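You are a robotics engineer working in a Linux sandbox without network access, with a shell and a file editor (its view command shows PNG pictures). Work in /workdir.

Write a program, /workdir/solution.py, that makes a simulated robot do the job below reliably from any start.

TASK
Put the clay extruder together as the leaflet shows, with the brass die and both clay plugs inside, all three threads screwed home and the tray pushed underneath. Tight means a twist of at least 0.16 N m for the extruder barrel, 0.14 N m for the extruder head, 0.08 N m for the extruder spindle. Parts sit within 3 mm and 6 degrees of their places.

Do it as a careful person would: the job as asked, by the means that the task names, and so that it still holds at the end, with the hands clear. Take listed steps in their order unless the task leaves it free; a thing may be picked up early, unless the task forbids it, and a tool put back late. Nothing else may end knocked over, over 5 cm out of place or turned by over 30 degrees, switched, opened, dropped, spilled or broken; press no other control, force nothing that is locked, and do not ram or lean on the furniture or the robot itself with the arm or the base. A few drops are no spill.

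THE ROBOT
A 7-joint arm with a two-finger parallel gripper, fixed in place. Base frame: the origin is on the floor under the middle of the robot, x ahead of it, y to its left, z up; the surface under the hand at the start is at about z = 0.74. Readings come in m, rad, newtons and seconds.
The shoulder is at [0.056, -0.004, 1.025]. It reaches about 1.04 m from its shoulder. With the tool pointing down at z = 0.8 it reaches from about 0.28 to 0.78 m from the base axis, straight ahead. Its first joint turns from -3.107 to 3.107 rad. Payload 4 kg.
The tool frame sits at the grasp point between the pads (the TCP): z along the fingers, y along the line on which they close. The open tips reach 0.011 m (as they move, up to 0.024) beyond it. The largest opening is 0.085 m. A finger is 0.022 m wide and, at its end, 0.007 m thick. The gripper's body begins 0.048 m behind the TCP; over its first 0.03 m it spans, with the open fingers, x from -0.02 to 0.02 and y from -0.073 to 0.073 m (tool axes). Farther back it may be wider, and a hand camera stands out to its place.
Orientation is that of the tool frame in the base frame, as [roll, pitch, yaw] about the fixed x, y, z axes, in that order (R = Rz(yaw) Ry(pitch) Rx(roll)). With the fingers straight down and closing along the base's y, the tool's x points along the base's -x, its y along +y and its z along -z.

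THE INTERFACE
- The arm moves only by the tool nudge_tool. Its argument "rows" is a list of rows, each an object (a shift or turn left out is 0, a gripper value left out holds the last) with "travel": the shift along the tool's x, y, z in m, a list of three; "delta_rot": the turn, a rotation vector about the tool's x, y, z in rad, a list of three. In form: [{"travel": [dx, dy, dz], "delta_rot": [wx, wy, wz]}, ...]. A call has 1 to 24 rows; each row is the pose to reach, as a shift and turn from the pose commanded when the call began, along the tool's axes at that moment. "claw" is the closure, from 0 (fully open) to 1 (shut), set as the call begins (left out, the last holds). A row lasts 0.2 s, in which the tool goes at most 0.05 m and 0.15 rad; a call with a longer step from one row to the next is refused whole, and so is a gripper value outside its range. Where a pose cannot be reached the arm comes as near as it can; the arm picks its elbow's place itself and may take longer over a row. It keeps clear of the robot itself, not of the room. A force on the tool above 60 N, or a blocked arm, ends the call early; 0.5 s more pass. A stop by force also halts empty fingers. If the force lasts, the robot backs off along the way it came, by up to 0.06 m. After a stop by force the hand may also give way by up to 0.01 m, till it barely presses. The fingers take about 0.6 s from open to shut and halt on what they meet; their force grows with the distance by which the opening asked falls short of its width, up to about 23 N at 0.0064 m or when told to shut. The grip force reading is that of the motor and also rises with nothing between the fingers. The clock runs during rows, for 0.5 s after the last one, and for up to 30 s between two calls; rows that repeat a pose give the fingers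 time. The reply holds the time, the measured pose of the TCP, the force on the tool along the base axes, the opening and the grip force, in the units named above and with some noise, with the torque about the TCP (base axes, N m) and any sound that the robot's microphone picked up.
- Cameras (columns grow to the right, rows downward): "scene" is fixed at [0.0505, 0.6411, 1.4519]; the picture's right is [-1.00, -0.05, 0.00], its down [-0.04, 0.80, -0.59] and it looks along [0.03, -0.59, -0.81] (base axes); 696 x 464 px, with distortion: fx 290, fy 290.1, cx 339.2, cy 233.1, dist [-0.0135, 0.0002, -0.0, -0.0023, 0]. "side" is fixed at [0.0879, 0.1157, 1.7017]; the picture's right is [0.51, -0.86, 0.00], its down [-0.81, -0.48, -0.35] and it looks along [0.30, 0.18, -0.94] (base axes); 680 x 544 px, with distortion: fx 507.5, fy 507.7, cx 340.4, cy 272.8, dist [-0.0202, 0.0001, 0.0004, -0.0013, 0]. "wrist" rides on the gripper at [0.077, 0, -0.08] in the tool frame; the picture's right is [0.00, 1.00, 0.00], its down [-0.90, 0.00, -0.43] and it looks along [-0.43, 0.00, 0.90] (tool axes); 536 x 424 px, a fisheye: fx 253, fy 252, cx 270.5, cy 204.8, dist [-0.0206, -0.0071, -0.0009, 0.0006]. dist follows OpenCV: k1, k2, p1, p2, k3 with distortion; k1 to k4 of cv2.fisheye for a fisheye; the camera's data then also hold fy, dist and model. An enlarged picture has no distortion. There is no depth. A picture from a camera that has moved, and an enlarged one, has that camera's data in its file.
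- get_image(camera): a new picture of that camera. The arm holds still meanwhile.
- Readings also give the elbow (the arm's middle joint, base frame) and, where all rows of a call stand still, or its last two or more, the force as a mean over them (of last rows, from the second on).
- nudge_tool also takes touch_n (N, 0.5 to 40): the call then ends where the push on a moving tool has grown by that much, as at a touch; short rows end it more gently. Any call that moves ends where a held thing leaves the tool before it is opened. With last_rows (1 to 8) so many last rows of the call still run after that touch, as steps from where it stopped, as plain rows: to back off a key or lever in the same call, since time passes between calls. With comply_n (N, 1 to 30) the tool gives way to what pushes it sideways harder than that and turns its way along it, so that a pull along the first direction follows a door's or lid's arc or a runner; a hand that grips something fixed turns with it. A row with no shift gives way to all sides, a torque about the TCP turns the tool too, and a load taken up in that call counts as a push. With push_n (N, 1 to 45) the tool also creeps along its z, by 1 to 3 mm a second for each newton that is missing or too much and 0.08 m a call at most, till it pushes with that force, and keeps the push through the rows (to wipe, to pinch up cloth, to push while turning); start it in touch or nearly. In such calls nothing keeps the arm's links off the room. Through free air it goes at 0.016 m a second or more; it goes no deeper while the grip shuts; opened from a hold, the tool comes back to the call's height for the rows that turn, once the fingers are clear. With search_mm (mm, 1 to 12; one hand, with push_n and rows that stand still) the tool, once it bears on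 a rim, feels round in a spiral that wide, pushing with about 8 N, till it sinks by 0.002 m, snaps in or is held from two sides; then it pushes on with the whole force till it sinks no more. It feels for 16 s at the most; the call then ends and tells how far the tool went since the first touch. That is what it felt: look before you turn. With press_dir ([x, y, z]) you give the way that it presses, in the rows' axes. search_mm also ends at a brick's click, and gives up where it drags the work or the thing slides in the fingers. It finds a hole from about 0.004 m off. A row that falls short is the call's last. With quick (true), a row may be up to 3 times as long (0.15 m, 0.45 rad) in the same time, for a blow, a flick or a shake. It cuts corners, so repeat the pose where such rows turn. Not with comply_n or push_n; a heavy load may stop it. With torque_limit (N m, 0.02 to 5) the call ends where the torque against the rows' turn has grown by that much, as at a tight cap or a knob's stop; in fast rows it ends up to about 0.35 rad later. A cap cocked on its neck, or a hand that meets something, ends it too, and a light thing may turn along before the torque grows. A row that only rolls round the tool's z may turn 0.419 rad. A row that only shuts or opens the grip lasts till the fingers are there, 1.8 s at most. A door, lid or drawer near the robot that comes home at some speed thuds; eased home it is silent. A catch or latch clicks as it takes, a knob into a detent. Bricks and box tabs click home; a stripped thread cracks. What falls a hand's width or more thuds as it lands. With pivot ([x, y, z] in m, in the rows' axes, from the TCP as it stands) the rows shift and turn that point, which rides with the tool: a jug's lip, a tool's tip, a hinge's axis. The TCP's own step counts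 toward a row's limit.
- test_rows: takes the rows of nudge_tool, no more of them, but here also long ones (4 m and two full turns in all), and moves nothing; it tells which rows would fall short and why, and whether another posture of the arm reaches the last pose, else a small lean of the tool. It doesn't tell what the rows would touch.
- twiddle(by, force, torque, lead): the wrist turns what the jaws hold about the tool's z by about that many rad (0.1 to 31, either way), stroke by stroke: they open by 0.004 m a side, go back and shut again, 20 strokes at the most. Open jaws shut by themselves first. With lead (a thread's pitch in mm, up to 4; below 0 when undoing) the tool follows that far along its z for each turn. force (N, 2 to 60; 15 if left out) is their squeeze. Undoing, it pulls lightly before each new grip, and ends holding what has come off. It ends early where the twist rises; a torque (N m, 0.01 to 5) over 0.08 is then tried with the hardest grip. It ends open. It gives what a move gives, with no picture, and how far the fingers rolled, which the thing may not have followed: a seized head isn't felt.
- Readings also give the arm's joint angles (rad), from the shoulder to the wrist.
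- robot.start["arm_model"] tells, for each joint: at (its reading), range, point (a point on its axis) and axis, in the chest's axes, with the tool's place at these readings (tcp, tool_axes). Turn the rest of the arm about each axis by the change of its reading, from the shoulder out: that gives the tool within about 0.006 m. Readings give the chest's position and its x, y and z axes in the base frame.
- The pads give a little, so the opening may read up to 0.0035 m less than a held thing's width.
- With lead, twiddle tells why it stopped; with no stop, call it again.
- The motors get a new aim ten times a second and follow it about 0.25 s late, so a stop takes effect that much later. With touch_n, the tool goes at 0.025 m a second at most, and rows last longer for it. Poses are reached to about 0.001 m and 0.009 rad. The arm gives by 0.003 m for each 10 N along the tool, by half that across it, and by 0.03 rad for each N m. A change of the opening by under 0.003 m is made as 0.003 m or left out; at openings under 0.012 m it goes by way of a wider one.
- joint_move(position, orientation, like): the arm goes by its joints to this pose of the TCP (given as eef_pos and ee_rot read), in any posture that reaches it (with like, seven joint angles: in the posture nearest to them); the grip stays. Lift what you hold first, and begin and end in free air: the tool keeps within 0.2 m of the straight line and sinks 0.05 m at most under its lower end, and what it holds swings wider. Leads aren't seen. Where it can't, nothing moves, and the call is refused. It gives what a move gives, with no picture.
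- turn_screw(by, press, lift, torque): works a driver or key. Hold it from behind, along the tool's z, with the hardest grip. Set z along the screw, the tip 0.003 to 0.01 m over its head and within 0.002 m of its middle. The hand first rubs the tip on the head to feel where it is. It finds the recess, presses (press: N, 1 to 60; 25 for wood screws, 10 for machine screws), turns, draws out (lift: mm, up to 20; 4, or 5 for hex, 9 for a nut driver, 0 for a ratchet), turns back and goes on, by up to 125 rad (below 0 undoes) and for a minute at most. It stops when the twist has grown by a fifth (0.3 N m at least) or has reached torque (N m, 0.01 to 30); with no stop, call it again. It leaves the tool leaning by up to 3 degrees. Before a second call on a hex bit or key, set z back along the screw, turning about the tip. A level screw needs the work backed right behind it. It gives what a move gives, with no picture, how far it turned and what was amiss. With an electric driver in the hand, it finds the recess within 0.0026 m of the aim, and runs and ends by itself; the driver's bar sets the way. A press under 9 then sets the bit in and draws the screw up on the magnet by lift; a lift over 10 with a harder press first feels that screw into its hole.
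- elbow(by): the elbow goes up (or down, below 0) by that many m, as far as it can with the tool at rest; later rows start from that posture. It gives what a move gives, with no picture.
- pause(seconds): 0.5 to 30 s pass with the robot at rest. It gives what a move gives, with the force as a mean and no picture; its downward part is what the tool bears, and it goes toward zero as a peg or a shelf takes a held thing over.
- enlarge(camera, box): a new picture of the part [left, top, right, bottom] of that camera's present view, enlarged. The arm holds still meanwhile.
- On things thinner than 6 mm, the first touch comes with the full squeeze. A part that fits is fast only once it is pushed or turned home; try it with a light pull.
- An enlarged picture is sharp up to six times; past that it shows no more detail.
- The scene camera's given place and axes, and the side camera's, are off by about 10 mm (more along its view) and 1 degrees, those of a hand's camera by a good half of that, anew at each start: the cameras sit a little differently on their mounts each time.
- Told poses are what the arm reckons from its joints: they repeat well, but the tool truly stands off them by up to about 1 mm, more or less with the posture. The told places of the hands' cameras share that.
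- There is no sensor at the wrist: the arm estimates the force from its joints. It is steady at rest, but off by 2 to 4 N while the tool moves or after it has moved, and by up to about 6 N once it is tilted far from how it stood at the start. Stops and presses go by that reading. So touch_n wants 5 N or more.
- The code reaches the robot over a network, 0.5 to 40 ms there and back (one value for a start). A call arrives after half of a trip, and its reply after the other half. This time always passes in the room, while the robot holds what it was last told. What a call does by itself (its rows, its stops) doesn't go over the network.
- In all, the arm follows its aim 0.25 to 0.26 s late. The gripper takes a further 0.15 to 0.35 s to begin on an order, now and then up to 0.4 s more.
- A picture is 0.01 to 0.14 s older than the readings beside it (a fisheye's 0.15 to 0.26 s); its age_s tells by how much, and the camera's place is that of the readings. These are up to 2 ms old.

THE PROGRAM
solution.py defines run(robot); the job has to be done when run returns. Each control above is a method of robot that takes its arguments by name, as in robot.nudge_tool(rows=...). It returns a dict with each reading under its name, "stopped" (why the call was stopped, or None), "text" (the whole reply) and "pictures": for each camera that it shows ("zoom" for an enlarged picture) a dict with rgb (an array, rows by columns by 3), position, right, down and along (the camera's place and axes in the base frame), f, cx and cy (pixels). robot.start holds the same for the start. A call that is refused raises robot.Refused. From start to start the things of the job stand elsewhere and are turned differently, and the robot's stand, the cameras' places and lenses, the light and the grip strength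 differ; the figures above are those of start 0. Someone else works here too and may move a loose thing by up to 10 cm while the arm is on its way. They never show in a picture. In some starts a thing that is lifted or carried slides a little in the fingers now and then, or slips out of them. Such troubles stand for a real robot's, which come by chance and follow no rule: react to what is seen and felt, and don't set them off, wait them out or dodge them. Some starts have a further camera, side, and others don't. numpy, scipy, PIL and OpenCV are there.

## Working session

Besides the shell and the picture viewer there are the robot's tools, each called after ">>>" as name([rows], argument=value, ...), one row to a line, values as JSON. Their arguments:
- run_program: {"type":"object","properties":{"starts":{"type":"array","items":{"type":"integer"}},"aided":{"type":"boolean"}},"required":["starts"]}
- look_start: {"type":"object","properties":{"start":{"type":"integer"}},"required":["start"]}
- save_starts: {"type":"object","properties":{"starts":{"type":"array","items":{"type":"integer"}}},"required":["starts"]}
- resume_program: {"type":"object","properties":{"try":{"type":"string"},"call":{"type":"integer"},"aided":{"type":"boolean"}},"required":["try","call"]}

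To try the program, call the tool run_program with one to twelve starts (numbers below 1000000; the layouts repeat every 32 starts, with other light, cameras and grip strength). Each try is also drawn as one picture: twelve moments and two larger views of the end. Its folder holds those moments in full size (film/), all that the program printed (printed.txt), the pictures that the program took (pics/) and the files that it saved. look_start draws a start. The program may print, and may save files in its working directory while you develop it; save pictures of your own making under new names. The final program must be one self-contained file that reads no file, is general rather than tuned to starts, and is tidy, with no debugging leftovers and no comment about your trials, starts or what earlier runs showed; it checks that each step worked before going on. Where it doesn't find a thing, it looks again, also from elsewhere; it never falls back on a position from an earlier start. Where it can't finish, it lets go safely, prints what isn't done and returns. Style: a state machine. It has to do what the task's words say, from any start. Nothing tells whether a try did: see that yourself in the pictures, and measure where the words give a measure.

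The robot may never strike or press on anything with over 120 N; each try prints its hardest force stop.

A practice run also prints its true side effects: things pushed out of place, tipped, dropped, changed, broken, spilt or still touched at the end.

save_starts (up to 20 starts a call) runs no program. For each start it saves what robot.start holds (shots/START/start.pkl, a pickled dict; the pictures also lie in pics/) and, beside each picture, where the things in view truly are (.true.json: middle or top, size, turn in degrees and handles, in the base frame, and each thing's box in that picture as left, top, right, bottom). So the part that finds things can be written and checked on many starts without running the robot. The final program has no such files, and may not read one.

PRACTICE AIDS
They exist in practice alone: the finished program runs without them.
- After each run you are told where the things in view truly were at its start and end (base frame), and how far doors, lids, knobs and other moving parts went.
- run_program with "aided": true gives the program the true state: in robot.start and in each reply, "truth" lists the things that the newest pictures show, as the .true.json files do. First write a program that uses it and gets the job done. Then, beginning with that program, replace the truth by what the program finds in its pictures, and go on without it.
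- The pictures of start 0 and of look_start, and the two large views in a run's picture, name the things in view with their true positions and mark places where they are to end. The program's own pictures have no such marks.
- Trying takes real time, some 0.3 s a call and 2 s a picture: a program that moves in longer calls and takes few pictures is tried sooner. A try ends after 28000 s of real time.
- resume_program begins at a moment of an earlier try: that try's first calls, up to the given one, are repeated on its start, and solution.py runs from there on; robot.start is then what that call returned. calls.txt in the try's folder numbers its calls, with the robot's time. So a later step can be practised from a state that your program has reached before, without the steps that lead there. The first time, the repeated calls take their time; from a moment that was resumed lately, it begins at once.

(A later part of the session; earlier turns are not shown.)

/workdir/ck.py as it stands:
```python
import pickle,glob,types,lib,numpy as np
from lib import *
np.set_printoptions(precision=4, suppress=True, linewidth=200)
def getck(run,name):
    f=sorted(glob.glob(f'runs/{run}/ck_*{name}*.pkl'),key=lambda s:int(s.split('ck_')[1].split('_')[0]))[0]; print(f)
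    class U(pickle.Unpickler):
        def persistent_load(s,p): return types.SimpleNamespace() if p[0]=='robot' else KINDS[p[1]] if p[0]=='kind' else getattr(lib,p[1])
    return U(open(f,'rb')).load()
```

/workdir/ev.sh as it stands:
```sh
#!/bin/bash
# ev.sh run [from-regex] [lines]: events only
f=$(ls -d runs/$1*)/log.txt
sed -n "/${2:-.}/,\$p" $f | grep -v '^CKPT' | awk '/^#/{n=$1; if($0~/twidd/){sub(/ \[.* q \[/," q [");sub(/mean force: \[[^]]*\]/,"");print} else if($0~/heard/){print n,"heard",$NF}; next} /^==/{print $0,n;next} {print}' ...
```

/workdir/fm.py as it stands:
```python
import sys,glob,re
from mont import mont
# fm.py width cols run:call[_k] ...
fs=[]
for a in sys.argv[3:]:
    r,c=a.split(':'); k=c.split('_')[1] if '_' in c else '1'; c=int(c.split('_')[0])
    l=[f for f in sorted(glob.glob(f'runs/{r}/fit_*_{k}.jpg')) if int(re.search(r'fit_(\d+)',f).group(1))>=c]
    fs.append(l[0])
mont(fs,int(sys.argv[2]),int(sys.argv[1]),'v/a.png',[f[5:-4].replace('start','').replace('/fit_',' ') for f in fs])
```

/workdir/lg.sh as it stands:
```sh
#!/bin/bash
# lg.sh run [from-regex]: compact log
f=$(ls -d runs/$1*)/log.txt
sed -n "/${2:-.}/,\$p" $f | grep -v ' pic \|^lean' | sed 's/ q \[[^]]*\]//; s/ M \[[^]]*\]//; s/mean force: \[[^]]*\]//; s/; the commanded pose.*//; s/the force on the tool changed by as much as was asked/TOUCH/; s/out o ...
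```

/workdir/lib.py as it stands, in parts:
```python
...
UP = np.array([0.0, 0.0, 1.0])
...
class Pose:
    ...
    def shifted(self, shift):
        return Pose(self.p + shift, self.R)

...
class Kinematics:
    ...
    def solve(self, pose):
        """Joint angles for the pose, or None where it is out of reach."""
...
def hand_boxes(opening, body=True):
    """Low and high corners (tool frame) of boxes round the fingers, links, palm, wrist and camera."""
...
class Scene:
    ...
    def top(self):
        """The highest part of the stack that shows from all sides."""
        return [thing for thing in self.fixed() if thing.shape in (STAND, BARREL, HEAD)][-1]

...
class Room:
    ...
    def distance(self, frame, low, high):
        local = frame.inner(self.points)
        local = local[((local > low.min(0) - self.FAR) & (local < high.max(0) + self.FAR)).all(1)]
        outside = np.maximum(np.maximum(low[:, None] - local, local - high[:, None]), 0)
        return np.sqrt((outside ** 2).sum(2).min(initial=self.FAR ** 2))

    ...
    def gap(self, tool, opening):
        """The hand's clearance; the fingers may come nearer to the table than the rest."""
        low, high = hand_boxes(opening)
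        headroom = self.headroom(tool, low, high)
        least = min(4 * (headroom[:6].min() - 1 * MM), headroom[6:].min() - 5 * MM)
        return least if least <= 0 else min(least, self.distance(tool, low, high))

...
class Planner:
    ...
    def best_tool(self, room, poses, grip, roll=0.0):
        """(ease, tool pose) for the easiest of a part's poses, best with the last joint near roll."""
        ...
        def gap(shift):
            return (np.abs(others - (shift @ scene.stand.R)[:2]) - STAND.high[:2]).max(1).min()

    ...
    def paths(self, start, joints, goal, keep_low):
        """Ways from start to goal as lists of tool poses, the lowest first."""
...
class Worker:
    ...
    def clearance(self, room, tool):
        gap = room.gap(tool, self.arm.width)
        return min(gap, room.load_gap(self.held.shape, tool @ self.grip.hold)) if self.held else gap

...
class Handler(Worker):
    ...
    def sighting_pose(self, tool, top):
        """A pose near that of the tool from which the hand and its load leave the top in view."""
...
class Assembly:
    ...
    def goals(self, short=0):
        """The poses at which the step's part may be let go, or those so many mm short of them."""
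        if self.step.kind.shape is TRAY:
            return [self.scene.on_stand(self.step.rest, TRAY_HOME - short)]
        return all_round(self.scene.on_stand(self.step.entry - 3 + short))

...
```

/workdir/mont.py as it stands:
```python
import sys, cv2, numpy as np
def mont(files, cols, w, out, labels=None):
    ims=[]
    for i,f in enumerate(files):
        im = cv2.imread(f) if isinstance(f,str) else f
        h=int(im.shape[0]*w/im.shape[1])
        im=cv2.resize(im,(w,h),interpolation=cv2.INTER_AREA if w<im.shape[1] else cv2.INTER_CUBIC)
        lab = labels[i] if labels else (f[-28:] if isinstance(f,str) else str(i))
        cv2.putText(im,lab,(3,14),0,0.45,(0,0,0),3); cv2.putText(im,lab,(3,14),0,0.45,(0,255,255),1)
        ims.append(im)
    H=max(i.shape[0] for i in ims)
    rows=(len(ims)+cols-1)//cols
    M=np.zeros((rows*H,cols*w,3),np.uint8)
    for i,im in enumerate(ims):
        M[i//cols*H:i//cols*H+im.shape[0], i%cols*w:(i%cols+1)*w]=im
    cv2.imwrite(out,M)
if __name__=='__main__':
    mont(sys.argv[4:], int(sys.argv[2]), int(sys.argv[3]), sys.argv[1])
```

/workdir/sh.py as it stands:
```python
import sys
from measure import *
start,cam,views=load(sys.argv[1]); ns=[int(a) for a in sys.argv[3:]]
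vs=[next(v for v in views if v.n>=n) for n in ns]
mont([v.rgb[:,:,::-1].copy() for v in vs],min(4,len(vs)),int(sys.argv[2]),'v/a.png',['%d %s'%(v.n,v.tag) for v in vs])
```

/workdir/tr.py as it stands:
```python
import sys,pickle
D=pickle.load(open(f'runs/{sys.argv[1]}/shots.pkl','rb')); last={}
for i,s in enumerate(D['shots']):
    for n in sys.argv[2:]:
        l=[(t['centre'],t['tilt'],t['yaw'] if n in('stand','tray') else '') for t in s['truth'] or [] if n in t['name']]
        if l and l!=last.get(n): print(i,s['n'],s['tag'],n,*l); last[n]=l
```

>>> run_program(starts=[157,132,133,134,135,136,137,138,139,140,141,144], aided=true)

```text
start 157: the program ran to its end; ended at 765 s after 320 calls; force stops 0; side effects: none; picture: runs/016_start157/film.png
truly, at the start (base frame, m): clay extruder stand middle [0.513, 0.372, 0.772], turned -45.0 degrees; brass twig die middle [0.318, 0.33, 0.747], turned 174.0 degrees; grey clay plug middle [0.441, 0.624, 0.763], turned -29.0 degrees; grey clay plug middle [0.302, 0.554, 0.763], turned 140.0 degrees; extruder piston middle [0.244, 0.566, 0.764], turned -53.0 degrees; yellow catch tray middle [0.76, 0.14, 0.762], turned -49.0 degrees; extruder barrel middle [0.702, 0.461, 0.765], turned -98.0 degrees; extruder head middle [0.655, -0.033, 0.762], turned -171.0 degrees; extruder spindle middle [0.644, 0.212, 0.785], turned -49.0 degrees; blue ribbon die middle [0.179, 0.54, 0.759], turned -40.0 degrees; red star die middle [0.31, 0.431, 0.759], turned -40.0 degrees; die ware board middle [0.315, 0.57, 0.746], turned -40.0 degrees
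truly, at the end (base frame, m): clay extruder stand middle [0.513, 0.372, 0.772], turned -45.0 degrees; brass twig die middle [0.513, 0.372, 0.807], turned 152.0 degrees; grey clay plug middle [0.512, 0.371, 0.848], turned -36.0 degrees; grey clay plug middle [0.513, 0.373, 0.825], turned 171.0 degrees; extruder piston middle [0.512, 0.372, 0.872], turned -61.0 degrees; yellow catch tray middle [0.496, 0.356, 0.761], turned -45.0 degrees; extruder barrel middle [0.513, 0.372, 0.838], turned 26.0 degrees; extruder head middle [0.513, 0.372, 0.885], turned 32.0 degrees; extruder spindle middle [0.513, 0.372, 0.918], turned 15.0 degrees; red star die middle [0.31, 0.431, 0.759], turned -40.0 degrees
fetch: lifting the die was stopped: stopped in row 5: the held thing left the tool; the commanded pose is now the measured one
The extruder is assembled.

start 132: the program ran to its end; ended at 1826 s after 983 calls; force stops 0; side effects: none; picture: runs/016_start132/film.png
truly, at the start (base frame, m): clay extruder stand middle [0.478, 0.485, 0.772], turned -76.0 degrees; brass twig die middle [0.338, 0.56, 0.759], turned 179.0 degrees; grey clay plug middle [0.361, 0.339, 0.751], turned 81.0 degrees; grey clay plug middle [0.27, 0.638, 0.763], turned 133.0 degrees; extruder piston middle [0.155, 0.514, 0.752], turned -43.0 degrees; yellow catch tray middle [0.739, 0.244, 0.762], turned -45.0 degrees; extruder barrel middle [0.594, 0.485, 0.766], turned -45.0 degrees; extruder head middle [0.647, 0.103, 0.765], turned -44.0 degrees; extruder spindle middle [0.619, 0.308, 0.785], turned -45.0 degrees; red star die middle [0.262, 0.514, 0.759], turned -47.0 degrees; extruder ware board middle [0.668, 0.258, 0.761], turned -45.0 degrees
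truly, at the end (base frame, m): clay extruder stand middle [0.478, 0.485, 0.772], turned -76.0 degrees; brass twig die middle [0.478, 0.485, 0.807], turned 167.0 degrees; grey clay plug middle [0.477, 0.484, 0.825], turned 77.0 degrees; grey clay plug middle [0.346, 0.567, 0.763], turned -105.0 degrees; extruder piston middle [0.478, 0.484, 0.849], turned -73.0 degrees; yellow catch tray middle [0.739, 0.244, 0.762], turned -45.0 degrees; extruder barrel middle [0.478, 0.485, 0.838], turned 81.0 degrees; extruder head middle [0.647, 0.103, 0.765], turned -44.0 degrees; extruder spindle middle [0.619, 0.308, 0.785], turned -45.0 degrees; extruder ware board middle [0.668, 0.258, 0.761], turned -45.0 degrees
fetch: lifting the die was stopped: stopped in row 5: the held thing left the tool; the commanded pose is now the measured one
fetch: lifting the barrel was stopped: stopped in row 5: the held thing left the tool; the commanded pose is now the measured one
insert: the arm was stopped on its way: stopped in row 4: the held thing left the tool; the commanded pose is now the measured one
fetch: the fingers did not close on the plug as they should
insert: the arm was stopped on its way: stopped in row 4: the held thing left the tool; the commanded pose is now the measured one
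fetch: the piston is not to be seen
fetch: the piston is not to be seen
fetch: the piston is not to be seen
fetch: the piston is not to be seen
fetch: the piston is not to be seen
fetch: the piston is not to be seen
fetch: the piston is not to be seen
fetch: the piston is not to be seen
fetch: the piston is not to be seen
fetch: the piston is not to be seen
fetch: the piston is not to be seen
Not done: piston, head, spindle, tray

start 133: the program ran to its end; ended at 192 s after 97 calls; force stops 0; side effects: ex barrel is still touched; picture: runs/016_start133/film.png
truly, at the start (base frame, m): clay extruder stand middle [0.476, 0.366, 0.772], turned -42.0 degrees; brass twig die middle [0.159, 0.595, 0.759], turned 109.0 degrees; grey clay plug middle [0.288, 0.598, 0.763], turned 169.0 degrees; grey clay plug middle [0.232, 0.531, 0.763], turned 136.0 degrees; extruder piston middle [0.19, 0.46, 0.764], turned -98.0 degrees; yellow catch tray middle [0.704, 0.138, 0.762], turned -45.0 degrees; extruder barrel middle [0.522, 0.157, 0.777], turned -14.0 degrees; extruder head middle [0.608, 0.4, 0.753], turned -61.0 degrees; extruder spindle middle [0.583, 0.202, 0.785], turned -45.0 degrees; extruder ware board middle [0.633, 0.152, 0.761], turned -45.0 degrees; red star die middle [0.23, 0.408, 0.759], turned -44.0 degrees
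truly, at the end (base frame, m): clay extruder stand middle [0.476, 0.366, 0.772], turned -42.0 degrees; brass twig die middle [0.477, 0.366, 0.807], turned 81.0 degrees; grey clay plug middle [0.288, 0.598, 0.763], turned 169.0 degrees; grey clay plug middle [0.232, 0.531, 0.763], turned 136.0 degrees; extruder piston middle [0.19, 0.46, 0.764], turned -98.0 degrees; yellow catch tray middle [0.704, 0.138, 0.762], turned -45.0 degrees; extruder barrel middle [0.522, 0.157, 0.817], turned -13.0 degrees; extruder head middle [0.608, 0.4, 0.753], turned -61.0 degrees; extruder spindle middle [0.583, 0.202, 0.785], turned -45.0 degrees; extruder ware board middle [0.633, 0.152, 0.761], turned -45.0 degrees; red star die middle [0.23, 0.408, 0.759], turned -44.0 degrees; extruder leaflet middle [0.685, 0.577, 0.873], turned -45.0 degrees
survey: the stand is not seen well enough to measure it
insert: no clear way for the arm
recover: no clear way for the arm
recover: no clear way for the arm
recover: no clear way for the arm
recover: no clear way for the arm
recover: no clear way for the arm
recover: no clear way for the arm
recover: no clear way for the arm
recover: no clear way for the arm
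recover: no clear way for the arm
recover: no clear way for the arm
finish: no clear way for the arm
Not done: barrel, plug, plug, piston, head, spindle, tray

start 134: the program ran to its end; ended at 856 s after 366 calls; force stops 0; side effects: none; picture: runs/016_start134/film.png
truly, at the start (base frame, m): clay extruder stand middle [0.493, 0.42, 0.772], turned -40.0 degrees; brass twig die middle [0.326, 0.649, 0.759], turned 168.0 degrees; grey clay plug middle [0.387, 0.591, 0.763], turned -5.0 degrees; grey clay plug middle [0.277, 0.568, 0.763], turned 131.0 degrees; extruder piston middle [0.417, 0.335, 0.752], turned 177.0 degrees; yellow catch tray middle [0.73, 0.164, 0.762], turned -45.0 degrees; extruder barrel middle [0.582, 0.353, 0.766], turned 134.0 degrees; extruder head middle [0.778, 0.266, 0.765], turned -58.0 degrees; extruder spindle middle [0.61, 0.227, 0.785], turned -45.0 degrees; red star die middle [0.265, 0.445, 0.759], turned -49.0 degrees; die ware board middle [0.293, 0.582, 0.746], turned -49.0 degrees; blue ribbon die middle [0.154, 0.573, 0.759], turned -49.0 degrees; extruder ware board middle [0.66, 0.177, 0.761], turned -45.0 degrees
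truly, at the end (base frame, m): clay extruder stand middle [0.493, 0.42, 0.772], turned -40.0 degrees; brass twig die middle [0.493, 0.421, 0.807], turned 141.0 degrees; grey clay plug middle [0.492, 0.419, 0.825], turned -27.0 degrees; grey clay plug middle [0.493, 0.419, 0.848], turned 111.0 degrees; extruder piston middle [0.493, 0.42, 0.872], turned -146.0 degrees; yellow catch tray middle [0.478, 0.403, 0.761], turned 141.0 degrees; extruder barrel middle [0.493, 0.42, 0.838], turned 100.0 degrees; extruder head middle [0.493, 0.42, 0.885], turned 10.0 degrees; extruder spindle middle [0.493, 0.42, 0.918], turned 35.0 degrees; red star die middle [0.265, 0.445, 0.759], turned -49.0 degrees; die ware board middle [0.293, 0.582, 0.746], turned -49.0 degrees; extruder ware board middle [0.66, 0.177, 0.761], turned -45.0 degrees
fetch: lifting the head was stopped: stopped in row 5: the held thing left the tool; the commanded pose is now the measured one
The extruder is assembled.

start 135: the program ran to its end; ended at 783 s after 329 calls; force stops 0; side effects: none; picture: runs/016_start135/film.png
truly, at the start (base frame, m): clay extruder stand middle [0.439, 0.376, 0.772], turned -49.0 degrees; brass twig die middle [0.323, 0.575, 0.759], turned -172.0 degrees; grey clay plug middle [0.48, 0.511, 0.751], turned 161.0 degrees; grey clay plug middle [0.226, 0.54, 0.763], turned 131.0 degrees; extruder piston middle [0.338, 0.301, 0.752], turned 169.0 degrees; yellow catch tray middle [0.704, 0.133, 0.762], turned -48.0 degrees; extruder barrel middle [0.727, 0.298, 0.773], turned 42.0 degrees; extruder head middle [0.493, 0.22, 0.762], turned 8.0 degrees; extruder spindle middle [0.588, 0.203, 0.785], turned -48.0 degrees; extruder ware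 board middle [0.635, 0.151, 0.761], turned -48.0 degrees
truly, at the end (base frame, m): clay extruder stand middle [0.44, 0.375, 0.772], turned -49.0 degrees; brass twig die middle [0.44, 0.375, 0.807], turned 167.0 degrees; grey clay plug middle [0.441, 0.376, 0.825], turned 161.0 degrees; grey clay plug middle [0.44, 0.375, 0.848], turned 102.0 degrees; extruder piston middle [0.44, 0.376, 0.872], turned 139.0 degrees; yellow catch tray middle [0.422, 0.362, 0.761], turned 132.0 degrees; extruder barrel middle [0.44, 0.375, 0.838], turned -84.0 degrees; extruder head middle [0.44, 0.375, 0.885], turned 167.0 degrees; extruder spindle middle [0.44, 0.375, 0.918], turned 27.0 degrees; red star die middle [0.213, 0.417, 0.759], turned -49.0 degrees; die ware board middle [0.241, 0.553, 0.746], turned -49.0 degrees; extruder ware board middle [0.634, 0.151, 0.761], turned -48.0 degrees
The extruder is assembled.

start 136: the program ran to its end; ended at 690 s after 291 calls; force stops 0; side effects: none; picture: runs/016_start136/film.png
truly, at the start (base frame, m): clay extruder stand middle [0.372, 0.426, 0.772], turned -65.0 degrees; brass twig die middle [0.322, 0.57, 0.759], turned -84.0 degrees; grey clay plug middle [0.134, 0.503, 0.763], turned -126.0 degrees; grey clay plug middle [0.123, 0.57, 0.763], turned 129.0 degrees; extruder piston middle [0.251, 0.618, 0.764], turned -108.0 degrees; yellow catch tray middle [0.587, 0.163, 0.762], turned -45.0 degrees; extruder barrel middle [0.463, 0.043, 0.777], turned 169.0 degrees; extruder head middle [0.283, 0.18, 0.753], turned 3.0 degrees; extruder spindle middle [0.467, 0.226, 0.785], turned -45.0 degrees; extruder ware board middle [0.516, 0.177, 0.761], turned -45.0 degrees; extruder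 leaflet middle [0.545, 0.615, 0.873], turned -42.0 degrees; red star die middle [0.106, 0.447, 0.759], turned -51.0 degrees
truly, at the end (base frame, m): clay extruder stand middle [0.372, 0.426, 0.772], turned -64.0 degrees; brass twig die middle [0.372, 0.426, 0.807], turned -103.0 degrees; grey clay plug middle [0.372, 0.426, 0.848], turned -142.0 degrees; grey clay plug middle [0.371, 0.425, 0.825], turned 79.0 degrees; extruder piston middle [0.371, 0.427, 0.872], turned -129.0 degrees; yellow catch tray middle [0.352, 0.416, 0.761], turned -64.0 degrees; extruder barrel middle [0.372, 0.426, 0.838], turned -168.0 degrees; extruder head middle [0.372, 0.426, 0.885], turned 106.0 degrees; extruder spindle middle [0.372, 0.426, 0.918], turned 42.0 degrees; red star die middle [0.106, 0.447, 0.759], turned -51.0 degrees; extruder ware board middle [0.516, 0.177, 0.761], turned -45.0 degrees; die ware board middle [0.139, 0.582, 0.746], turned -51.0 degrees; extruder leaflet middle [0.545, 0.615, 0.873], turned -42.0 degrees
The extruder is assembled.

start 137: the program ran to its end; ended at 702 s after 282 calls; force stops 0; side effects: none; picture: runs/016_start137/film.png
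truly, at the start (base frame, m): clay extruder stand middle [0.499, 0.412, 0.772], turned -42.0 degrees; brass twig die middle [0.321, 0.494, 0.759], turned 95.0 degrees; grey clay plug middle [0.588, 0.469, 0.751], turned 54.0 degrees; grey clay plug middle [0.256, 0.577, 0.763], turned 126.0 degrees; extruder piston middle [0.224, 0.629, 0.764], turned 39.0 degrees; yellow catch tray middle [0.73, 0.172, 0.762], turned -51.0 degrees; extruder barrel middle [0.815, 0.134, 0.773], turned -57.0 degrees; extruder head middle [0.446, 0.285, 0.753], turned 113.0 degrees; extruder spindle middle [0.618, 0.248, 0.785], turned -51.0 degrees; red star die middle [0.233, 0.455, 0.759], turned -54.0 degrees; die ware board middle [0.272, 0.589, 0.746], turned -54.0 degrees; blue ribbon die middle [0.133, 0.593, 0.759], turned -54.0 degrees
truly, at the end (base frame, m): clay extruder stand middle [0.499, 0.41, 0.772], turned -43.0 degrees; brass twig die middle [0.5, 0.41, 0.807], turned 82.0 degrees; grey clay plug middle [0.5, 0.411, 0.848], turned 58.0 degrees; grey clay plug middle [0.5, 0.411, 0.825], turned 80.0 degrees; extruder piston middle [0.5, 0.41, 0.872], turned 9.0 degrees; yellow catch tray middle [0.484, 0.393, 0.761], turned 137.0 degrees; extruder barrel middle [0.499, 0.41, 0.838], turned -71.0 degrees; extruder head middle [0.499, 0.41, 0.885], turned -158.0 degrees; extruder spindle middle [0.499, 0.41, 0.918], turned 33.0 degrees; red star die middle [0.233, 0.455, 0.759], turned -54.0 degrees; extruder ware board middle [0.662, 0.193, 0.761], turned -51.0 degrees
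The extruder is assembled.

start 138: the program ran to its end; ended at 686 s after 278 calls; force stops 0; side effects: none; picture: runs/016_start138/film.png
truly, at the start (base frame, m): clay extruder stand middle [0.463, 0.451, 0.772], turned -32.0 degrees; brass twig die middle [0.281, 0.437, 0.747], turned -165.0 degrees; grey clay plug middle [0.327, 0.325, 0.751], turned 27.0 degrees; grey clay plug middle [0.231, 0.614, 0.763], turned 138.0 degrees; extruder piston middle [0.279, 0.656, 0.764], turned 102.0 degrees; yellow catch tray middle [0.704, 0.209, 0.762], turned -45.0 degrees; extruder barrel middle [0.635, 0.106, 0.777], turned 93.0 degrees; extruder head middle [0.676, 0.33, 0.765], turned 160.0 degrees; extruder spindle middle [0.583, 0.272, 0.785], turned -45.0 degrees; red star die middle [0.234, 0.49, 0.759], turned -42.0 degrees; blue ribbon die middle [0.108, 0.605, 0.759], turned -42.0 degrees; die ware board middle [0.245, 0.629, 0.746], turned -42.0 degrees
truly, at the end (base frame, m): clay extruder stand middle [0.463, 0.451, 0.772], turned -32.0 degrees; brass twig die middle [0.463, 0.452, 0.807], turned 112.0 degrees; grey clay plug middle [0.462, 0.452, 0.848], turned 22.0 degrees; grey clay plug middle [0.463, 0.451, 0.825], turned 102.0 degrees; extruder piston middle [0.463, 0.451, 0.872], turned 67.0 degrees; yellow catch tray middle [0.452, 0.432, 0.761], turned -32.0 degrees; extruder barrel middle [0.463, 0.451, 0.838], turned -62.0 degrees; extruder head middle [0.463, 0.451, 0.885], turned -87.0 degrees; extruder spindle middle [0.463, 0.451, 0.918], turned 25.0 degrees; red star die middle [0.234, 0.49, 0.759], turned -42.0 degrees; extruder ware board middle [0.633, 0.223, 0.761], turned -45.0 degrees
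The extruder is assembled.

start 139: the program ran to its end; ended at 747 s after 305 calls; force stops 0; side effects: none; picture: runs/016_start139/film.png
truly, at the start (base frame, m): clay extruder stand middle [0.502, 0.327, 0.772], turned -63.0 degrees; brass twig die middle [0.333, 0.193, 0.747], turned 27.0 degrees; grey clay plug middle [0.375, 0.454, 0.763], turned -170.0 degrees; grey clay plug middle [0.265, 0.52, 0.763], turned 119.0 degrees; extruder piston middle [0.362, 0.257, 0.752], turned 106.0 degrees; yellow catch tray middle [0.738, 0.099, 0.762], turned -42.0 degrees; extruder barrel middle [0.584, -0.01, 0.777], turned -11.0 degrees; extruder head middle [0.493, 0.111, 0.765], turned -69.0 degrees; extruder spindle middle [0.615, 0.157, 0.785], turned -42.0 degrees; red star die middle [0.227, 0.402, 0.759], turned -61.0 degrees; die ware board middle [0.283, 0.53, 0.746], turned -61.0 degrees; blue ribbon die middle [0.145, 0.551, 0.759], turned -61.0 degrees
truly, at the end (base frame, m): clay extruder stand middle [0.502, 0.327, 0.772], turned -63.0 degrees; brass twig die middle [0.501, 0.327, 0.807], turned 11.0 degrees; grey clay plug middle [0.503, 0.327, 0.825], turned 170.0 degrees; grey clay plug middle [0.501, 0.327, 0.848], turned 84.0 degrees; extruder piston middle [0.501, 0.326, 0.872], turned 100.0 degrees; yellow catch tray middle [0.482, 0.316, 0.761], turned 117.0 degrees; extruder barrel middle [0.502, 0.327, 0.838], turned -66.0 degrees; extruder head middle [0.502, 0.327, 0.885], turned -4.0 degrees; extruder spindle middle [0.502, 0.327, 0.918], turned 8.0 degrees; red star die middle [0.227, 0.402, 0.759], turned -61.0 degrees; die ware board middle [0.283, 0.53, 0.746], turned -61.0 degrees; extruder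 ware board middle [0.667, 0.11, 0.761], turned -42.0 degrees
fetch: the fingers did not close on the die as they should
The extruder is assembled.

start 140: the program ran to its end; ended at 761 s after 312 calls; force stops 0; side effects: none; picture: runs/016_start140/film.png
truly, at the start (base frame, m): clay extruder stand middle [0.491, 0.354, 0.772], turned -51.0 degrees; brass twig die middle [0.181, 0.373, 0.752], turned -25.0 degrees; grey clay plug middle [0.339, 0.532, 0.763], turned -7.0 degrees; grey clay plug middle [0.279, 0.491, 0.763], turned 138.0 degrees; extruder piston middle [0.333, 0.412, 0.764], turned 22.0 degrees; yellow catch tray middle [0.739, 0.103, 0.762], turned -45.0 degrees; extruder barrel middle [0.573, 0.093, 0.777], turned 87.0 degrees; extruder head middle [0.672, -0.084, 0.761], turned 48.0 degrees; extruder spindle middle [0.619, 0.166, 0.785], turned -45.0 degrees; blue ribbon die middle [0.156, 0.481, 0.759], turned -42.0 degrees; red star die middle [0.283, 0.368, 0.759], turned -42.0 degrees; die ware board middle [0.292, 0.506, 0.746], turned -42.0 degrees
truly, at the end (base frame, m): clay extruder stand middle [0.491, 0.354, 0.772], turned -51.0 degrees; brass twig die middle [0.491, 0.354, 0.807], turned 134.0 degrees; grey clay plug middle [0.49, 0.354, 0.848], turned -10.0 degrees; grey clay plug middle [0.491, 0.353, 0.825], turned 112.0 degrees; extruder piston middle [0.491, 0.353, 0.872], turned 0.0 degrees; yellow catch tray middle [0.473, 0.34, 0.761], turned 129.0 degrees; extruder barrel middle [0.491, 0.354, 0.838], turned -65.0 degrees; extruder head middle [0.491, 0.354, 0.885], turned -153.0 degrees; extruder spindle middle [0.491, 0.354, 0.918], turned 25.0 degrees; red star die middle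 [0.283, 0.368, 0.759], turned -42.0 degrees; die ware board middle [0.292, 0.506, 0.746], turned -42.0 degrees; blue ribbon die middle [0.156, 0.481, 0.759], turned -42.0 degrees
fetch: the fingers did not close on the plug as they should
The extruder is assembled.

start 141: the program ran to its end; ended at 686 s after 279 calls; force stops 0; side effects: none; picture: runs/016_start141/film.png
truly, at the start (base frame, m): clay extruder stand middle [0.547, 0.384, 0.772], turned -44.0 degrees; brass twig die middle [0.418, 0.276, 0.747], turned -16.0 degrees; grey clay plug middle [0.487, 0.563, 0.763], turned 174.0 degrees; grey clay plug middle [0.312, 0.523, 0.763], turned 140.0 degrees; extruder piston middle [0.332, 0.305, 0.752], turned 16.0 degrees; yellow catch tray middle [0.769, 0.128, 0.762], turned -49.0 degrees; extruder barrel middle [0.655, 0.353, 0.765], turned 117.0 degrees; extruder head middle [0.631, 0.072, 0.765], turned -76.0 degrees; extruder spindle middle [0.654, 0.2, 0.785], turned -49.0 degrees; blue ribbon die middle [0.189, 0.509, 0.759], turned -40.0 degrees; red star die middle [0.319, 0.399, 0.759], turned -40.0 degrees; die ware board middle [0.325, 0.538, 0.746], turned -40.0 degrees
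truly, at the end (base frame, m): clay extruder stand middle [0.546, 0.384, 0.772], turned -44.0 degrees; brass twig die middle [0.547, 0.384, 0.807], turned -16.0 degrees; grey clay plug middle [0.546, 0.383, 0.825], turned 164.0 degrees; grey clay plug middle [0.547, 0.385, 0.848], turned 126.0 degrees; extruder piston middle [0.546, 0.384, 0.872], turned -14.0 degrees; yellow catch tray middle [0.532, 0.367, 0.761], turned -45.0 degrees; extruder barrel middle [0.546, 0.384, 0.838], turned -27.0 degrees; extruder head middle [0.546, 0.384, 0.885], turned 56.0 degrees; extruder spindle middle [0.546, 0.384, 0.918], turned -14.0 degrees; red star die middle [0.319, 0.399, 0.759], turned -40.0 degrees; die ware board middle [0.325, 0.538, 0.746], turned -40.0 degrees
The extruder is assembled.

start 144: the program ran to its end; ended at 701 s after 277 calls; force stops 0; side effects: none; picture: runs/016_start144/film.png
truly, at the start (base frame, m): clay extruder stand middle [0.445, 0.481, 0.772], turned -48.0 degrees; brass twig die middle [0.298, 0.356, 0.747], turned 70.0 degrees; grey clay plug middle [0.041, 0.586, 0.757], turned 106.0 degrees; grey clay plug middle [0.198, 0.655, 0.763], turned 139.0 degrees; extruder piston middle [0.311, 0.548, 0.752], turned -2.0 degrees; yellow catch tray middle [0.656, 0.235, 0.762], turned -42.0 degrees; extruder barrel middle [0.336, 0.316, 0.766], turned 114.0 degrees; extruder head middle [0.659, 0.378, 0.765], turned 111.0 degrees; extruder spindle middle [0.533, 0.293, 0.785], turned -42.0 degrees; extruder ware board middle [0.585, 0.246, 0.761], turned -42.0 degrees
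truly, at the end (base frame, m): clay extruder stand middle [0.445, 0.481, 0.772], turned -48.0 degrees; brass twig die middle [0.446, 0.481, 0.807], turned 7.0 degrees; grey clay plug middle [0.447, 0.481, 0.848], turned -57.0 degrees; grey clay plug middle [0.445, 0.481, 0.825], turned 104.0 degrees; extruder piston middle [0.445, 0.481, 0.872], turned -67.0 degrees; yellow catch tray middle [0.428, 0.467, 0.761], turned 132.0 degrees; extruder barrel middle [0.445, 0.481, 0.838], turned -8.0 degrees; extruder head middle [0.445, 0.481, 0.885], turned -165.0 degrees; extruder spindle middle [0.445, 0.481, 0.918], turned 26.0 degrees; red star die middle [0.204, 0.531, 0.759], turned -41.0 degrees; extruder ware board middle [0.585, 0.246, 0.761], turned -42.0 degrees
The extruder is assembled.
```

```bash
cd /workdir && ./ev.sh 016_start132 'FETCH plug' 150 | grep -v '^#\|share\|survey b\|identify [bry]' | head -60 | cut -c1-170; python3 tr.py 016_start132 plug | head -20|cut -c1-200
```

```text
== FETCH plug 
take plug lean 0 0.8 [-0.102 -0.110 0.754] tilt 0.2 0.3
hold plug 0.68 33 0.68 31 [-0.4 -0.1 0. 0.2 0.1 0. ] [-0.3 -0.2 -0. 0.2 0.1 0. ]
== INSERT plug #261
sight barrel 0.66 62 [ 0.4 -0.4 0.9]
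hold plug 0.71 27 0.71 39 [-0. 0.1 3.7 -0.3 -0.3 -0. ] [-0.1 0.1 3.8 -0.3 -0.4 -0. ]
insert plug foot 132.075 lowest 132 [-0.2 -1.1 0.5]
== CHECK plug #269
sight barrel 0.68 109 [ 0.8 0. -0.1]
check plug 0.89 51 foot 74.5 seat 74 tilt 0.3 [0.1 0. ]
== FETCH plug #272
take plug lean 0 0.64 [-0.94 0.792 0.332] tilt 0.3 0.4
hold plug 0.76 31 0.76 39 [-0.3 0.4 3.2 -0.1 -0.3 -0. ] [-0.3 0.4 3.3 -0.1 -0.4 -0. ]
== INSERT plug #280
SETBACK the arm was stopped on its way: stopped in row 4: the held thing left the tool; the commanded pose is now the measured one
== RECOVER plug #281
refind stand 0.57 84 [ 1.033 -0.981 -0.997]
== CHECK plug #287
sight barrel 0.74 107 [-1.6 0.8 1. ]
check plug 0.48 12 foot 95.83 seat 97 tilt 0.2 [1. 1.4]
== SURVEY plug #290
refind stand 0.57 85 [ 0.642 0.149 -0.514]
identify green [0.158 0.517] [('piston', (0.63), 62)] T 0 [0.154 0.515 0.753]
identify grey [0.629 0.314] [('barrel', (0.32), -32), ('spindle', (0.59), 44), ('plug', (0.18), -19)] T 0 [0.619 0.306 0.785]
identify grey [0.285 0.656] [('barrel', (0.11), -71), ('spindle', (0.11), -41), ('plug', (0.7), 51)] T 0 [0.289 0.646 0.764]
== FETCH plug #318
take plug lean 0 0.66 [ 0.935 -1.263 -1.576] tilt 0.3 0.1
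SETBACK the fingers did not close on the plug as they should
== RECOVER plug #324
== SURVEY plug #328
refind stand 0.59 93 [-1.274 -0.218 -0.578]
identify green [0.156 0.516 ] [('piston', (0.56), 53)] T 0 [0.155 0.514 0.752]
identify grey [0.345 0.572] [('barrel', (0.18), -39), ('spindle', (0.11), -36), ('plug', (0.77), 50)] T 0 [0.342 0.569 0.764]
identify grey [0.636 0.296] [('barrel', (0.31), -35), ('spindle', (0.58), 45), ('plug', (0.21), -22)] T 0 [0.619 0.306 0.785 ]
== FETCH plug #353
take plug lean 0 0.64 [-0.841 -1.022 -1.130] tilt 0.2 0.4
hold plug 0.7 34 0.7 35 [ 0.3 0.1 -1.5 -0.4 -0.5 -0. ] [ 0.3 0.1 -1.6 -0.4 -0.5 -0. ]
== INSERT plug #361
SETBACK the arm was stopped on its way: stopped in row 4: the held thing left the tool; the commanded pose is now the measured one
== RECOVER plug #362
refind stand 0.57 88 [ 0.802 0.232 -0.877]
== CHECK plug #368
sight barrel 0.7 111 [-1.2 -0.1 -0.1]
check plug 0.56 10 foot 95.22 seat 97 tilt 1.5 [-0.9 1.2]
== FETCH piston #371
take piston lean 0 0.75 [-0.901 -0.338 0.650] tilt 0.2 0.1
hold piston 0.66 37 0.65 39 [ 0.4 -0.1 -0.1 -0.2 0.1 -0. ] [ 0.3 -0.1 -0. -0.2 0.2 -0. ]
== INSERT piston #379
sight barrel 0.68 62 [ 1.8 -0.4 1. ]
hold piston 0.67 41 0.7 40 [-0.1 0.1 0.2 0. 0.3 -0. ] [-0.1 0.2 0.2 0.1 0.3 -0. ]
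insert piston foot 131.822 lowest 132 [-0.4 -0.7 1.7]
== CHECK piston #387
sight barrel 0.7 107 [ 1.2 -0. 0.4]
check piston 0.4 11 foot 124.22 seat 120 tilt 1.0 [0.4 1.6]
== SURVEY piston #390
refind stand 0.6 96 [ 0.586 0.331 -0.701]
identify grey [0.437 0.459] [('barrel', (0.26), -20), ('spindle', (0.21), -20), ('plug', (0.4), -2)] T 74 [0.425 0.455 0.769]
identify grey [0.623 0.327] [('barrel', (0.35), -18), ('spindle', (0.58), 47), ('plug', (0.22), -20)] T 1 [0.620 0.307 0.786 ]
refind stand 0.56 85 [-0.290 -0.645 -1.122]
identify grey [0.346 0.573 ] [('barrel', (0.2), -25), ('spindle', (0.14), -31), ('plug', (0.72), 45)] T 0 [0.345 0.567 0.764 ]
0 1  plug ([0.361, 0.339, 0.751], 0, '') ([0.27, 0.638, 0.763], 0, '')
90 261 FETCH plug plug ([0.362, 0.338, 0.792], 0, '') ([0.27, 0.638, 0.763], 0, '')
91 263 INSERT plug plug ([0.477, 0.484, 0.919], 1, '') ([0.27, 0.638, 0.763], 0, '')
93 272 CHECK plug plug ([0.477, 0.484, 0.825], 0, '') ([0.27, 0.638, 0.763], 0, '')
95 280 FETCH plug plug ([0.477, 0.484, 0.825], 0, '') ([0.269, 0.637, 0.801], 0, '')
96 287 RECOVER plug plug ([0.477, 0.484, 0.825], 0, '') ([0.288, 0.646, 0.763], 180, '')
111 331 SURVEY plug plug ([0.477, 0.484, 0.825], 0, '') ([0.341, 0.569, 0.763], 180, '')
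124 361 FETCH plug plug ([0.477, 0.484, 0.825], 0, '') ([0.343, 0.569, 0.805], 180, '')
125 368 RECOVER plug plug ([0.477, 0.484, 0.825], 0, '') ([0.346, 0.567, 0.763], 180, '')
```

```bash
cd /workdir && ./ev.sh 016_start133 . 60 | grep -v '^#\|share\|identify [bry]' | head -40 | cut -c1-170; ls runs/016_start133/ck*|head -5; for r in 132 139 140; do ./lg.sh 016_start$r . 200 | grep -B5 -A0 'did not close' | cut -c1-150; done
```

```text
== SURVEY die #1
teal [(4745, ([ 0.877, -0.166, 0.752 ])), (1922, ([0.481, 0.368, 0.752 ]))]
calibrate [[0.03, 0.03, 0.05, 0.05], [0.03, 0.03, 0.06, 0.03]]
SETBACK the stand is not seen well enough to measure it
== RECOVER die #12
== SURVEY die #16
teal [(1933, ([0.486, 0.358, 0.752 ]))]
calibrate [[0.58, 0.59, 0.6, 0.59], [0.68, 0.67, 0.67, 0.69]]
calibrate [[0.67, 0.67, 0.67, 0.69], [0.59, 0.59, 0.55, 0.59]]
calibrate [[0.67, 0.67, 0.67, 0.68], [0.58, 0.59, 0.55, 0.6]]
survey boards [(([0.247, 0.547, 0.739]), 135), (([0.634, 0.152, 0.739]), 135)] clutter [2065, 2952]
identify green [0.190 0.459] [('piston', (0.64), 66)] T 1 [0.191 0.460 0.764]
identify grey [0.233 0.532] [('barrel', (0.08), -60), ('spindle', (0.12), -36), ('plug', (0.67), 41)] T 0 [0.233 0.531 0.763]
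identify grey [0.290 0.601] [('barrel', (0.1), -62), ('spindle', (0.13), -41), ('plug', (0.62), 35)] T 0 [0.288 0.598 0.763]
identify grey [0.579 0.215] [('barrel', (0.24), -23), ('spindle', (0.53), 35), ('plug', (0.23), -9)] T 0 [0.583 0.201 0.785]
identify grey [0.510 0.161] [('barrel', (0.47), 27), ('spindle', (0.2), -18), ('plug', (0.27), -1)] T 95 [0.522 0.156 0.775]
== FETCH die #57
take die lean 0 0.86 [ 0.167 -0.775 0.445] tilt 0.2 0.1
hold die 0.86 61 0.86 63 [-0.2 0.3 -0.4 0.1 -0. 0. ] [-0.1 0.3 -0.4 0.1 -0. 0. ]
== INSERT die #65
sight stand 0.65 115 [ 0.6 -1.1 -0.3]
hold die 0.89 63 0.89 64 [ 0. -0.3 0.2 -0. 0.3 -0. ] [ 0. -0.3 0.2 -0. 0.3 -0. ]
insert die foot 60.692 lowest 57.8 [-1.3 -0.1 1.2]
== CHECK die #76
sight stand 0.6 97 [-0.1 0.3 -0.1]
check die 0.87 65 foot 59.73 seat 59.8 tilt 0.4 [0.5 0.4]
== FETCH barrel #79
take barrel lean 90 0.47 [0.000 0.351 1.110] tilt 95.4 95.0
hold barrel 0.52 25 0.52 25 [-0.7 -0.1 -0.9 -0. -0.2 0.2] [-0.9 -0.1 -1. -0. -0.5 0.2]
== INSERT barrel #87
SETBACK no clear way for the arm
== RECOVER barrel #87
SETBACK no clear way for the arm
== RECOVER barrel #88
SETBACK no clear way for the arm
== RECOVER barrel #89
SETBACK no clear way for the arm
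== RECOVER barrel #90
SETBACK no clear way for the arm
== RECOVER barrel #91
runs/016_start133/ck_12_RECOVER_die.pkl
runs/016_start133/ck_57_FETCH_die.pkl
runs/016_start133/ck_65_INSERT_die.pkl
runs/016_start133/ck_79_FETCH_barrel.pkl
runs/016_start133/ck_87_INSERT_barrel.pkl
#320 663.7/1137 nudge 8 [289.1 647. 858.7] F [-0.7, 0.1, -0.3] w49.9 g0 
take plug lean 0 0.66 [ 0.9354 -1.2639 -1.5765] tilt 0.3 0.1
#322 664.7/1139 nudge 2 [290.1 645.7 827.5] F [0.5, -0.3, 0.8] w49.9 g0 
#323 667.0/1142 nudge 9 {'touch_n': 7.0} [289.9 645.9 787.6] F [-0.3, -0.5, 2.2] w49.9 g0 
#324 668.5/1144 nudge 2 {'claw': 1.0} [289.9 646. 787.8] F [-0.3, -0.4, 2.1] w0.0 g23 
SETBACK the fingers did not close on the plug as they should
#44 87.9/200 nudge 10 [331.8 193.1 839.1] F [-0.2, 0.6, 0.1] w57.2 g0 
take die lean 0 0.8 [ 0.8584 -1.5644 0.2424] tilt 0.1 0.7
#46 88.9/203 nudge 2 [332.3 192.3 808.9] F [-0.2, -0.1, 0.4] w57.2 g0 
#47 91.3/205 nudge 9 {'touch_n': 7.0} [332.3 192. 769. ] F [-2.2, -0.8, 1.1] w57.2 g0 
#48 93.0/207 nudge 2 {'claw': 1.0} [332.4 192.1 769.2] F [-2.1, -0.9, 0.0] w0.0 g34 
SETBACK the fingers did not close on the die as they should
#110 280.2/524 nudge 9 [277.2 492.3 859.2] F [-0.4, 1.1, -0.3] w50.4 g0 
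take plug lean 0 0.68 [ 0.7641 -0.516 -0.0641] tilt 0.1 0.7
#112 281.3/527 nudge 2 [278.2 491.2 828.7] F [-0.2, 0.5, 0.6] w50.4 g0 
#113 283.6/529 nudge 9 {'touch_n': 7.0} [278. 491.6 788.7] F [0.3, 1.5, 0.5] w50.4 g0 
#114 285.4/531 nudge 2 {'claw': 1.0} [278. 491.7 788.9] F [0.3, 1.5, 0.5] w0.0 g19 
SETBACK the fingers did not close on the plug as they should
```

```bash
cd /workdir && python3 fm.py 390 4 016_start132:272_2 016_start132:290_2 016_start132:371_2 016_start132:390_2 016_start134:175_2 016_start136:150_2 016_start136:175_2 016_start137:150_2; grep -h '^check p' runs/01[56]*/log.txt | awk '{print $2,$8,$3,$4,$6,$10}' | sort | uniq | awk '{printf "%s | ", $0; if(NR%4==0)print ""}'
```

```text
piston 120 0.4 11 124.22 1.0 | piston 120 0.8 66 122.0 0.5 | piston 120 0.82 69 121.62 0.6 | piston 120 0.85 68 121.58 0.4 | 
piston 120 0.85 69 121.44 0.5 | piston 120 0.85 72 121.34 0.5 | piston 120 0.85 72 121.59 0.3 | piston 120 0.86 71 121.44 0.1 | 
piston 120 0.86 71 121.52 0.3 | piston 120 0.87 74 121.11 0.2 | piston 120 0.88 69 121.74 0.5 | piston 120 0.88 70 121.09 0.4 | 
piston 120 0.89 70 121.66 0.5 | piston 120 0.89 70 121.71 0.2 | piston 120 0.89 71 121.53 0.1 | piston 120 0.89 72 121.49 0.2 | 
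piston 120 0.89 74 121.57 0.3 | piston 120 0.9 76 121.22 0.4 | plug 74 0.82 48 74.63 1.4 | plug 74 0.85 44 74.07 0.1 | 
plug 74 0.85 45 74.57 1.1 | plug 74 0.86 50 74.7 0.3 | plug 74 0.89 51 74.5 0.3 | plug 74 0.89 51 74.64 0.6 | 
plug 74 0.89 55 74.47 0.4 | plug 74 0.9 49 74.36 0.2 | plug 74 0.9 50 74.56 1.2 | plug 74 0.9 50 74.68 1.1 | 
plug 74 0.9 53 74.62 1.5 | plug 74 0.9 56 74.83 0.2 | plug 74 0.91 51 74.13 0.6 | plug 74 0.91 59 74.65 0.0 | 
plug 74 0.92 58 74.36 0.1 | plug 74 0.93 56 74.57 0.7 | plug 74 0.94 53 74.31 0.2 | plug 74 0.95 57 74.04 0.6 | 
plug 97 0.48 12 95.83 0.2 | plug 97 0.56 10 95.22 1.5 | plug 97 0.68 29 105.35 1.1 | plug 97 0.73 34 104.74 0.7 | 
plug 97 0.73 35 105.0 0.8 | plug 97 0.74 36 104.92 1.2 | plug 97 0.74 37 104.97 1.0 | plug 97 0.74 37 105.01 0.8 | 
plug 97 0.74 37 105.15 1.2 | plug 97 0.75 37 105.24 0.6 | plug 97 0.8 45 98.24 2.4 | plug 97 0.81 44 98.68 2.7 | 
plug 97 0.82 44 98.39 2.8 | plug 97 0.83 48 98.35 1.8 | plug 97 0.86 48 97.81 1.6 | plug 97 0.87 54 97.47 0.6 | 
plug 97 0.87 57 97.93 1.3 | plug 97 0.88 53 97.39 2.1 | plug 97 0.89 48 97.96 1.4 | plug 97 0.89 53 97.8 0.2 | 
plug 97 0.9 52 97.84 1.7 | plug 97 0.91 49 97.74 1.4 | plug 97 0.91 58 97.44 0.5 | plug 97 0.91 59 97.59 0.6 | 
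plug 97 0.93 58 97.27 0.5 | plug 97 0.95 55 97.63 0.4 | 
```

View /workdir/v/a.png

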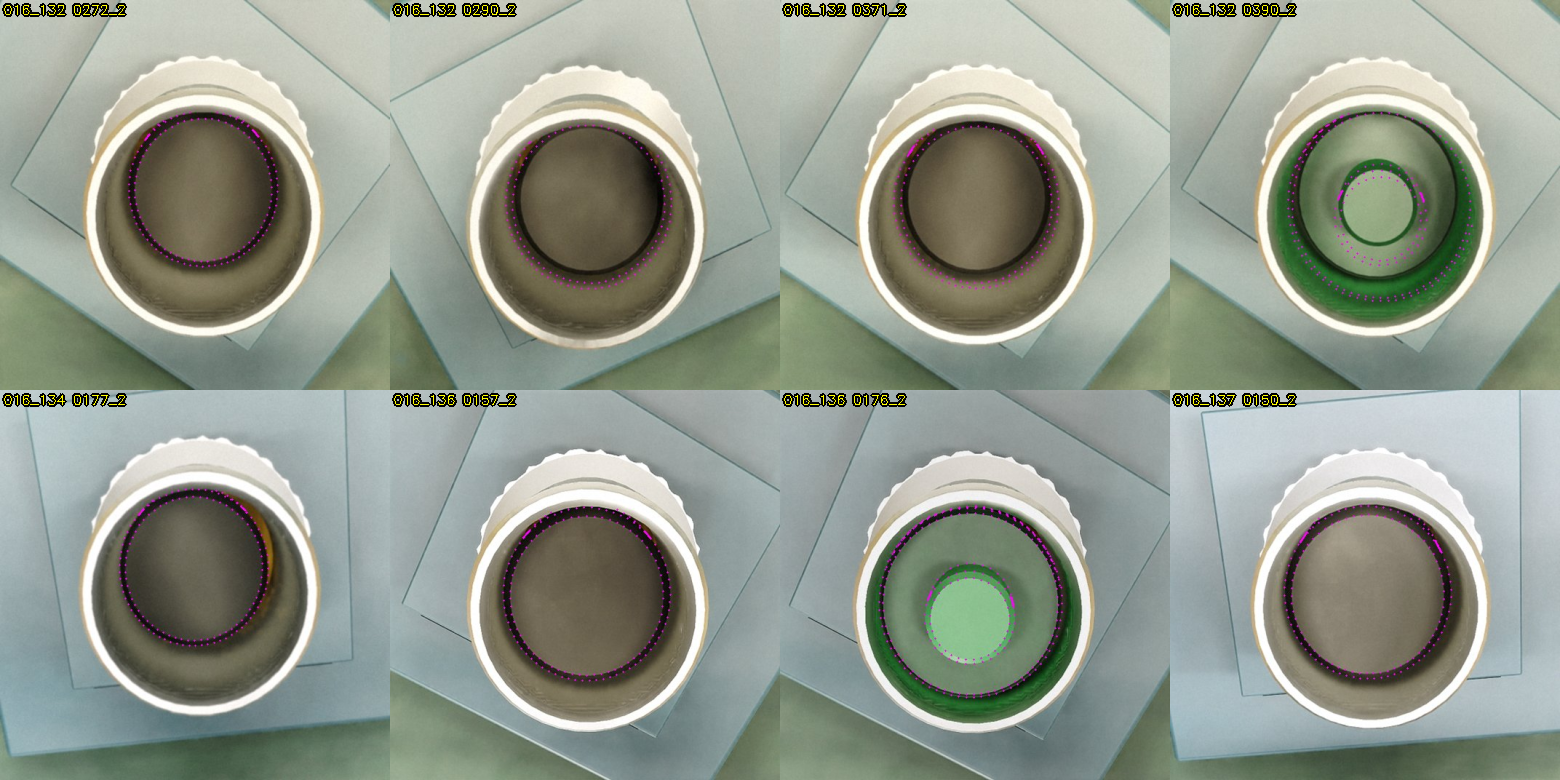

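```bash
cd /workdir && cat > t10.py <<'E'
from ck import *
A=getck('016_start133','87_INSERT'); H=A.hand; sc=A.scene; P=A.planner
room=sc.room(H.held)
ease,tool=P.best_tool(room,A.goals(3),H.grip,1.2); print(ease)
tool=tool.shifted(0.03 * UP); tool=H.sighting_pose(tool,sc.top())
print('start',H.clearance(room,A.arm.pose),room.gap(A.arm.pose,A.arm.width),'goal',H.clearance(room,tool),room.gap(tool,A.arm.width), A.arm.pose.p,tool.p,A.arm.joints,P.kinematics.solve(tool))
for k,poses in enumerate(P.paths(A.arm.pose,A.arm.joints,tool,True)):
    c=np.array([H.clearance(room,p) for p in poses]); g=np.array([room.gap(p,A.arm.width) for p in poses]) 
    if k%6==0: print(k,len(c),np.round(c[:12]*1000,1),np.round(g[:12]*1000,1),c.argmin())
lo,hi=hand_boxes(A.arm.width)
for z in (0,.02,.04,.06):
    t=A.arm.pose.shifted(z*UP); print(np.round([room.distance(t,lo[k:k+1],hi[k:k+1])*1000 for k in range(len(lo))]))
print([(t.name,t.centre) for t in sc.loose],A.arm.pose.R)
E
python3 t10.py; python3 sh.py 016_start133 500 82 87
```

```text
runs/016_start133/ck_87_INSERT_barrel.pkl
1.5299798885804554
start 0.0066364939436721025 0.0204192423522875 goal 0.03 0.03 [0.527  0.1523 0.8317] [0.4177 0.5525 0.8929] [ 0.183  0.663  0.065  1.71  -0.442  0.801 -0.072] [ 1.4528  1.5379 -0.      0.5195  1.4029  1.8851 -2.0819]
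0 57 [  5.4   1.5   7.9   3.8  -2.9  -8.8 -16.1 -23.4 -29.9 -35.4 -40.  -43.7] [ 20.5  26.8  30.   30.   30.   30.   25.1  16.7   8.9  -4.  -20.8 -39.5] 18
6 56 [ 5.4  3.3  7.  21.3 12.2 16.4 25.  30.  30.  28.  20.9 14.8] [20.5 25.8 30.  30.  30.  30.  30.  30.  30.  30.  30.  30. ] 17
12 48 [ 5.4  2.4 16.5 30.  30.  30.  30.  30.  30.  30.  27.9 21.2] [20.5 29.  30.  30.  30.  30.  30.  30.  30.  30.  30.  30. ] 18
18 53 [ 5.4  2.4 16.5 30.  30.  30.  30.  30.  30.  30.  30.  30. ] [20.5 29.  30.  30.  30.  30.  30.  30.  30.  30.  30.  30. ] 1
24 59 [ 5.4  2.4 16.5 30.  30.  30.  30.  30.  30.  30.  30.  30. ] [20.5 29.  30.  30.  30.  30.  30.  30.  30.  30.  30.  30. ] 1
30 64 [ 5.4  2.4 16.5 30.  30.  30.  30.  30.  30.  30.  30.  30. ] [20.5 29.  30.  30.  30.  30.  30.  30.  30.  30.  30.  30. ] 1
36 70 [ 5.4  2.4 16.5 30.  30.  30.  30.  30.  30.  30.  30.  30. ] [20.5 29.  30.  30.  30.  30.  30.  30.  30.  30.  30.  30. ] 1
42 77 [ 5.4  2.4 16.5 30.  30.  30.  30.  30.  30.  30.  30.  30. ] [20.5 29.  30.  30.  30.  30.  30.  30.  30.  30.  30.  30. ] 1
[30. 30. 30. 22. 20. 30. 30. 30. 30. 30. 30. 30. 30. 30. 30. 30. 30. 30. 30.]
[30. 30. 30. 29. 30. 30. 30. 30. 30. 30. 30. 30. 30. 30. 30. 30. 30. 30. 30.]
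[30. 30. 30. 30. 30. 30. 30. 30. 30. 30. 30. 30. 30. 30. 30. 30. 30. 30. 30.]
[30. 30. 30. 30. 30. 30. 30. 30. 30. 30. 30. 30. 30. 30. 30. 30. 30. 30. 30.]
[('other die', array([0.1096, 0.5267, 0.7587])), ('head', array([0.609 , 0.4006, 0.7525])), ('other die', array([0.2306, 0.4079, 0.7583])), ('tray', array([0.7049, 0.1379, 0.7614])), ('piston', array([0.1912, 0.4603, 0.7648])), ('plug', array([0.2334, 0.5319, 0.7632])), ('plug', array([0.2884, 0.5984, 0.7637])), ('spindle', array([0.5831, 0.2015, 0.7851])), ('holder', array([0.583 , 0.2013, 0.7666])), ('barrel', array([0.522 , 0.1577, 0.8177]))] [[ 0.9669 -0.2545 -0.0204]
 [-0.2397 -0.9324  0.2705]
 [-0.0879 -0.2567 -0.9625]]
```

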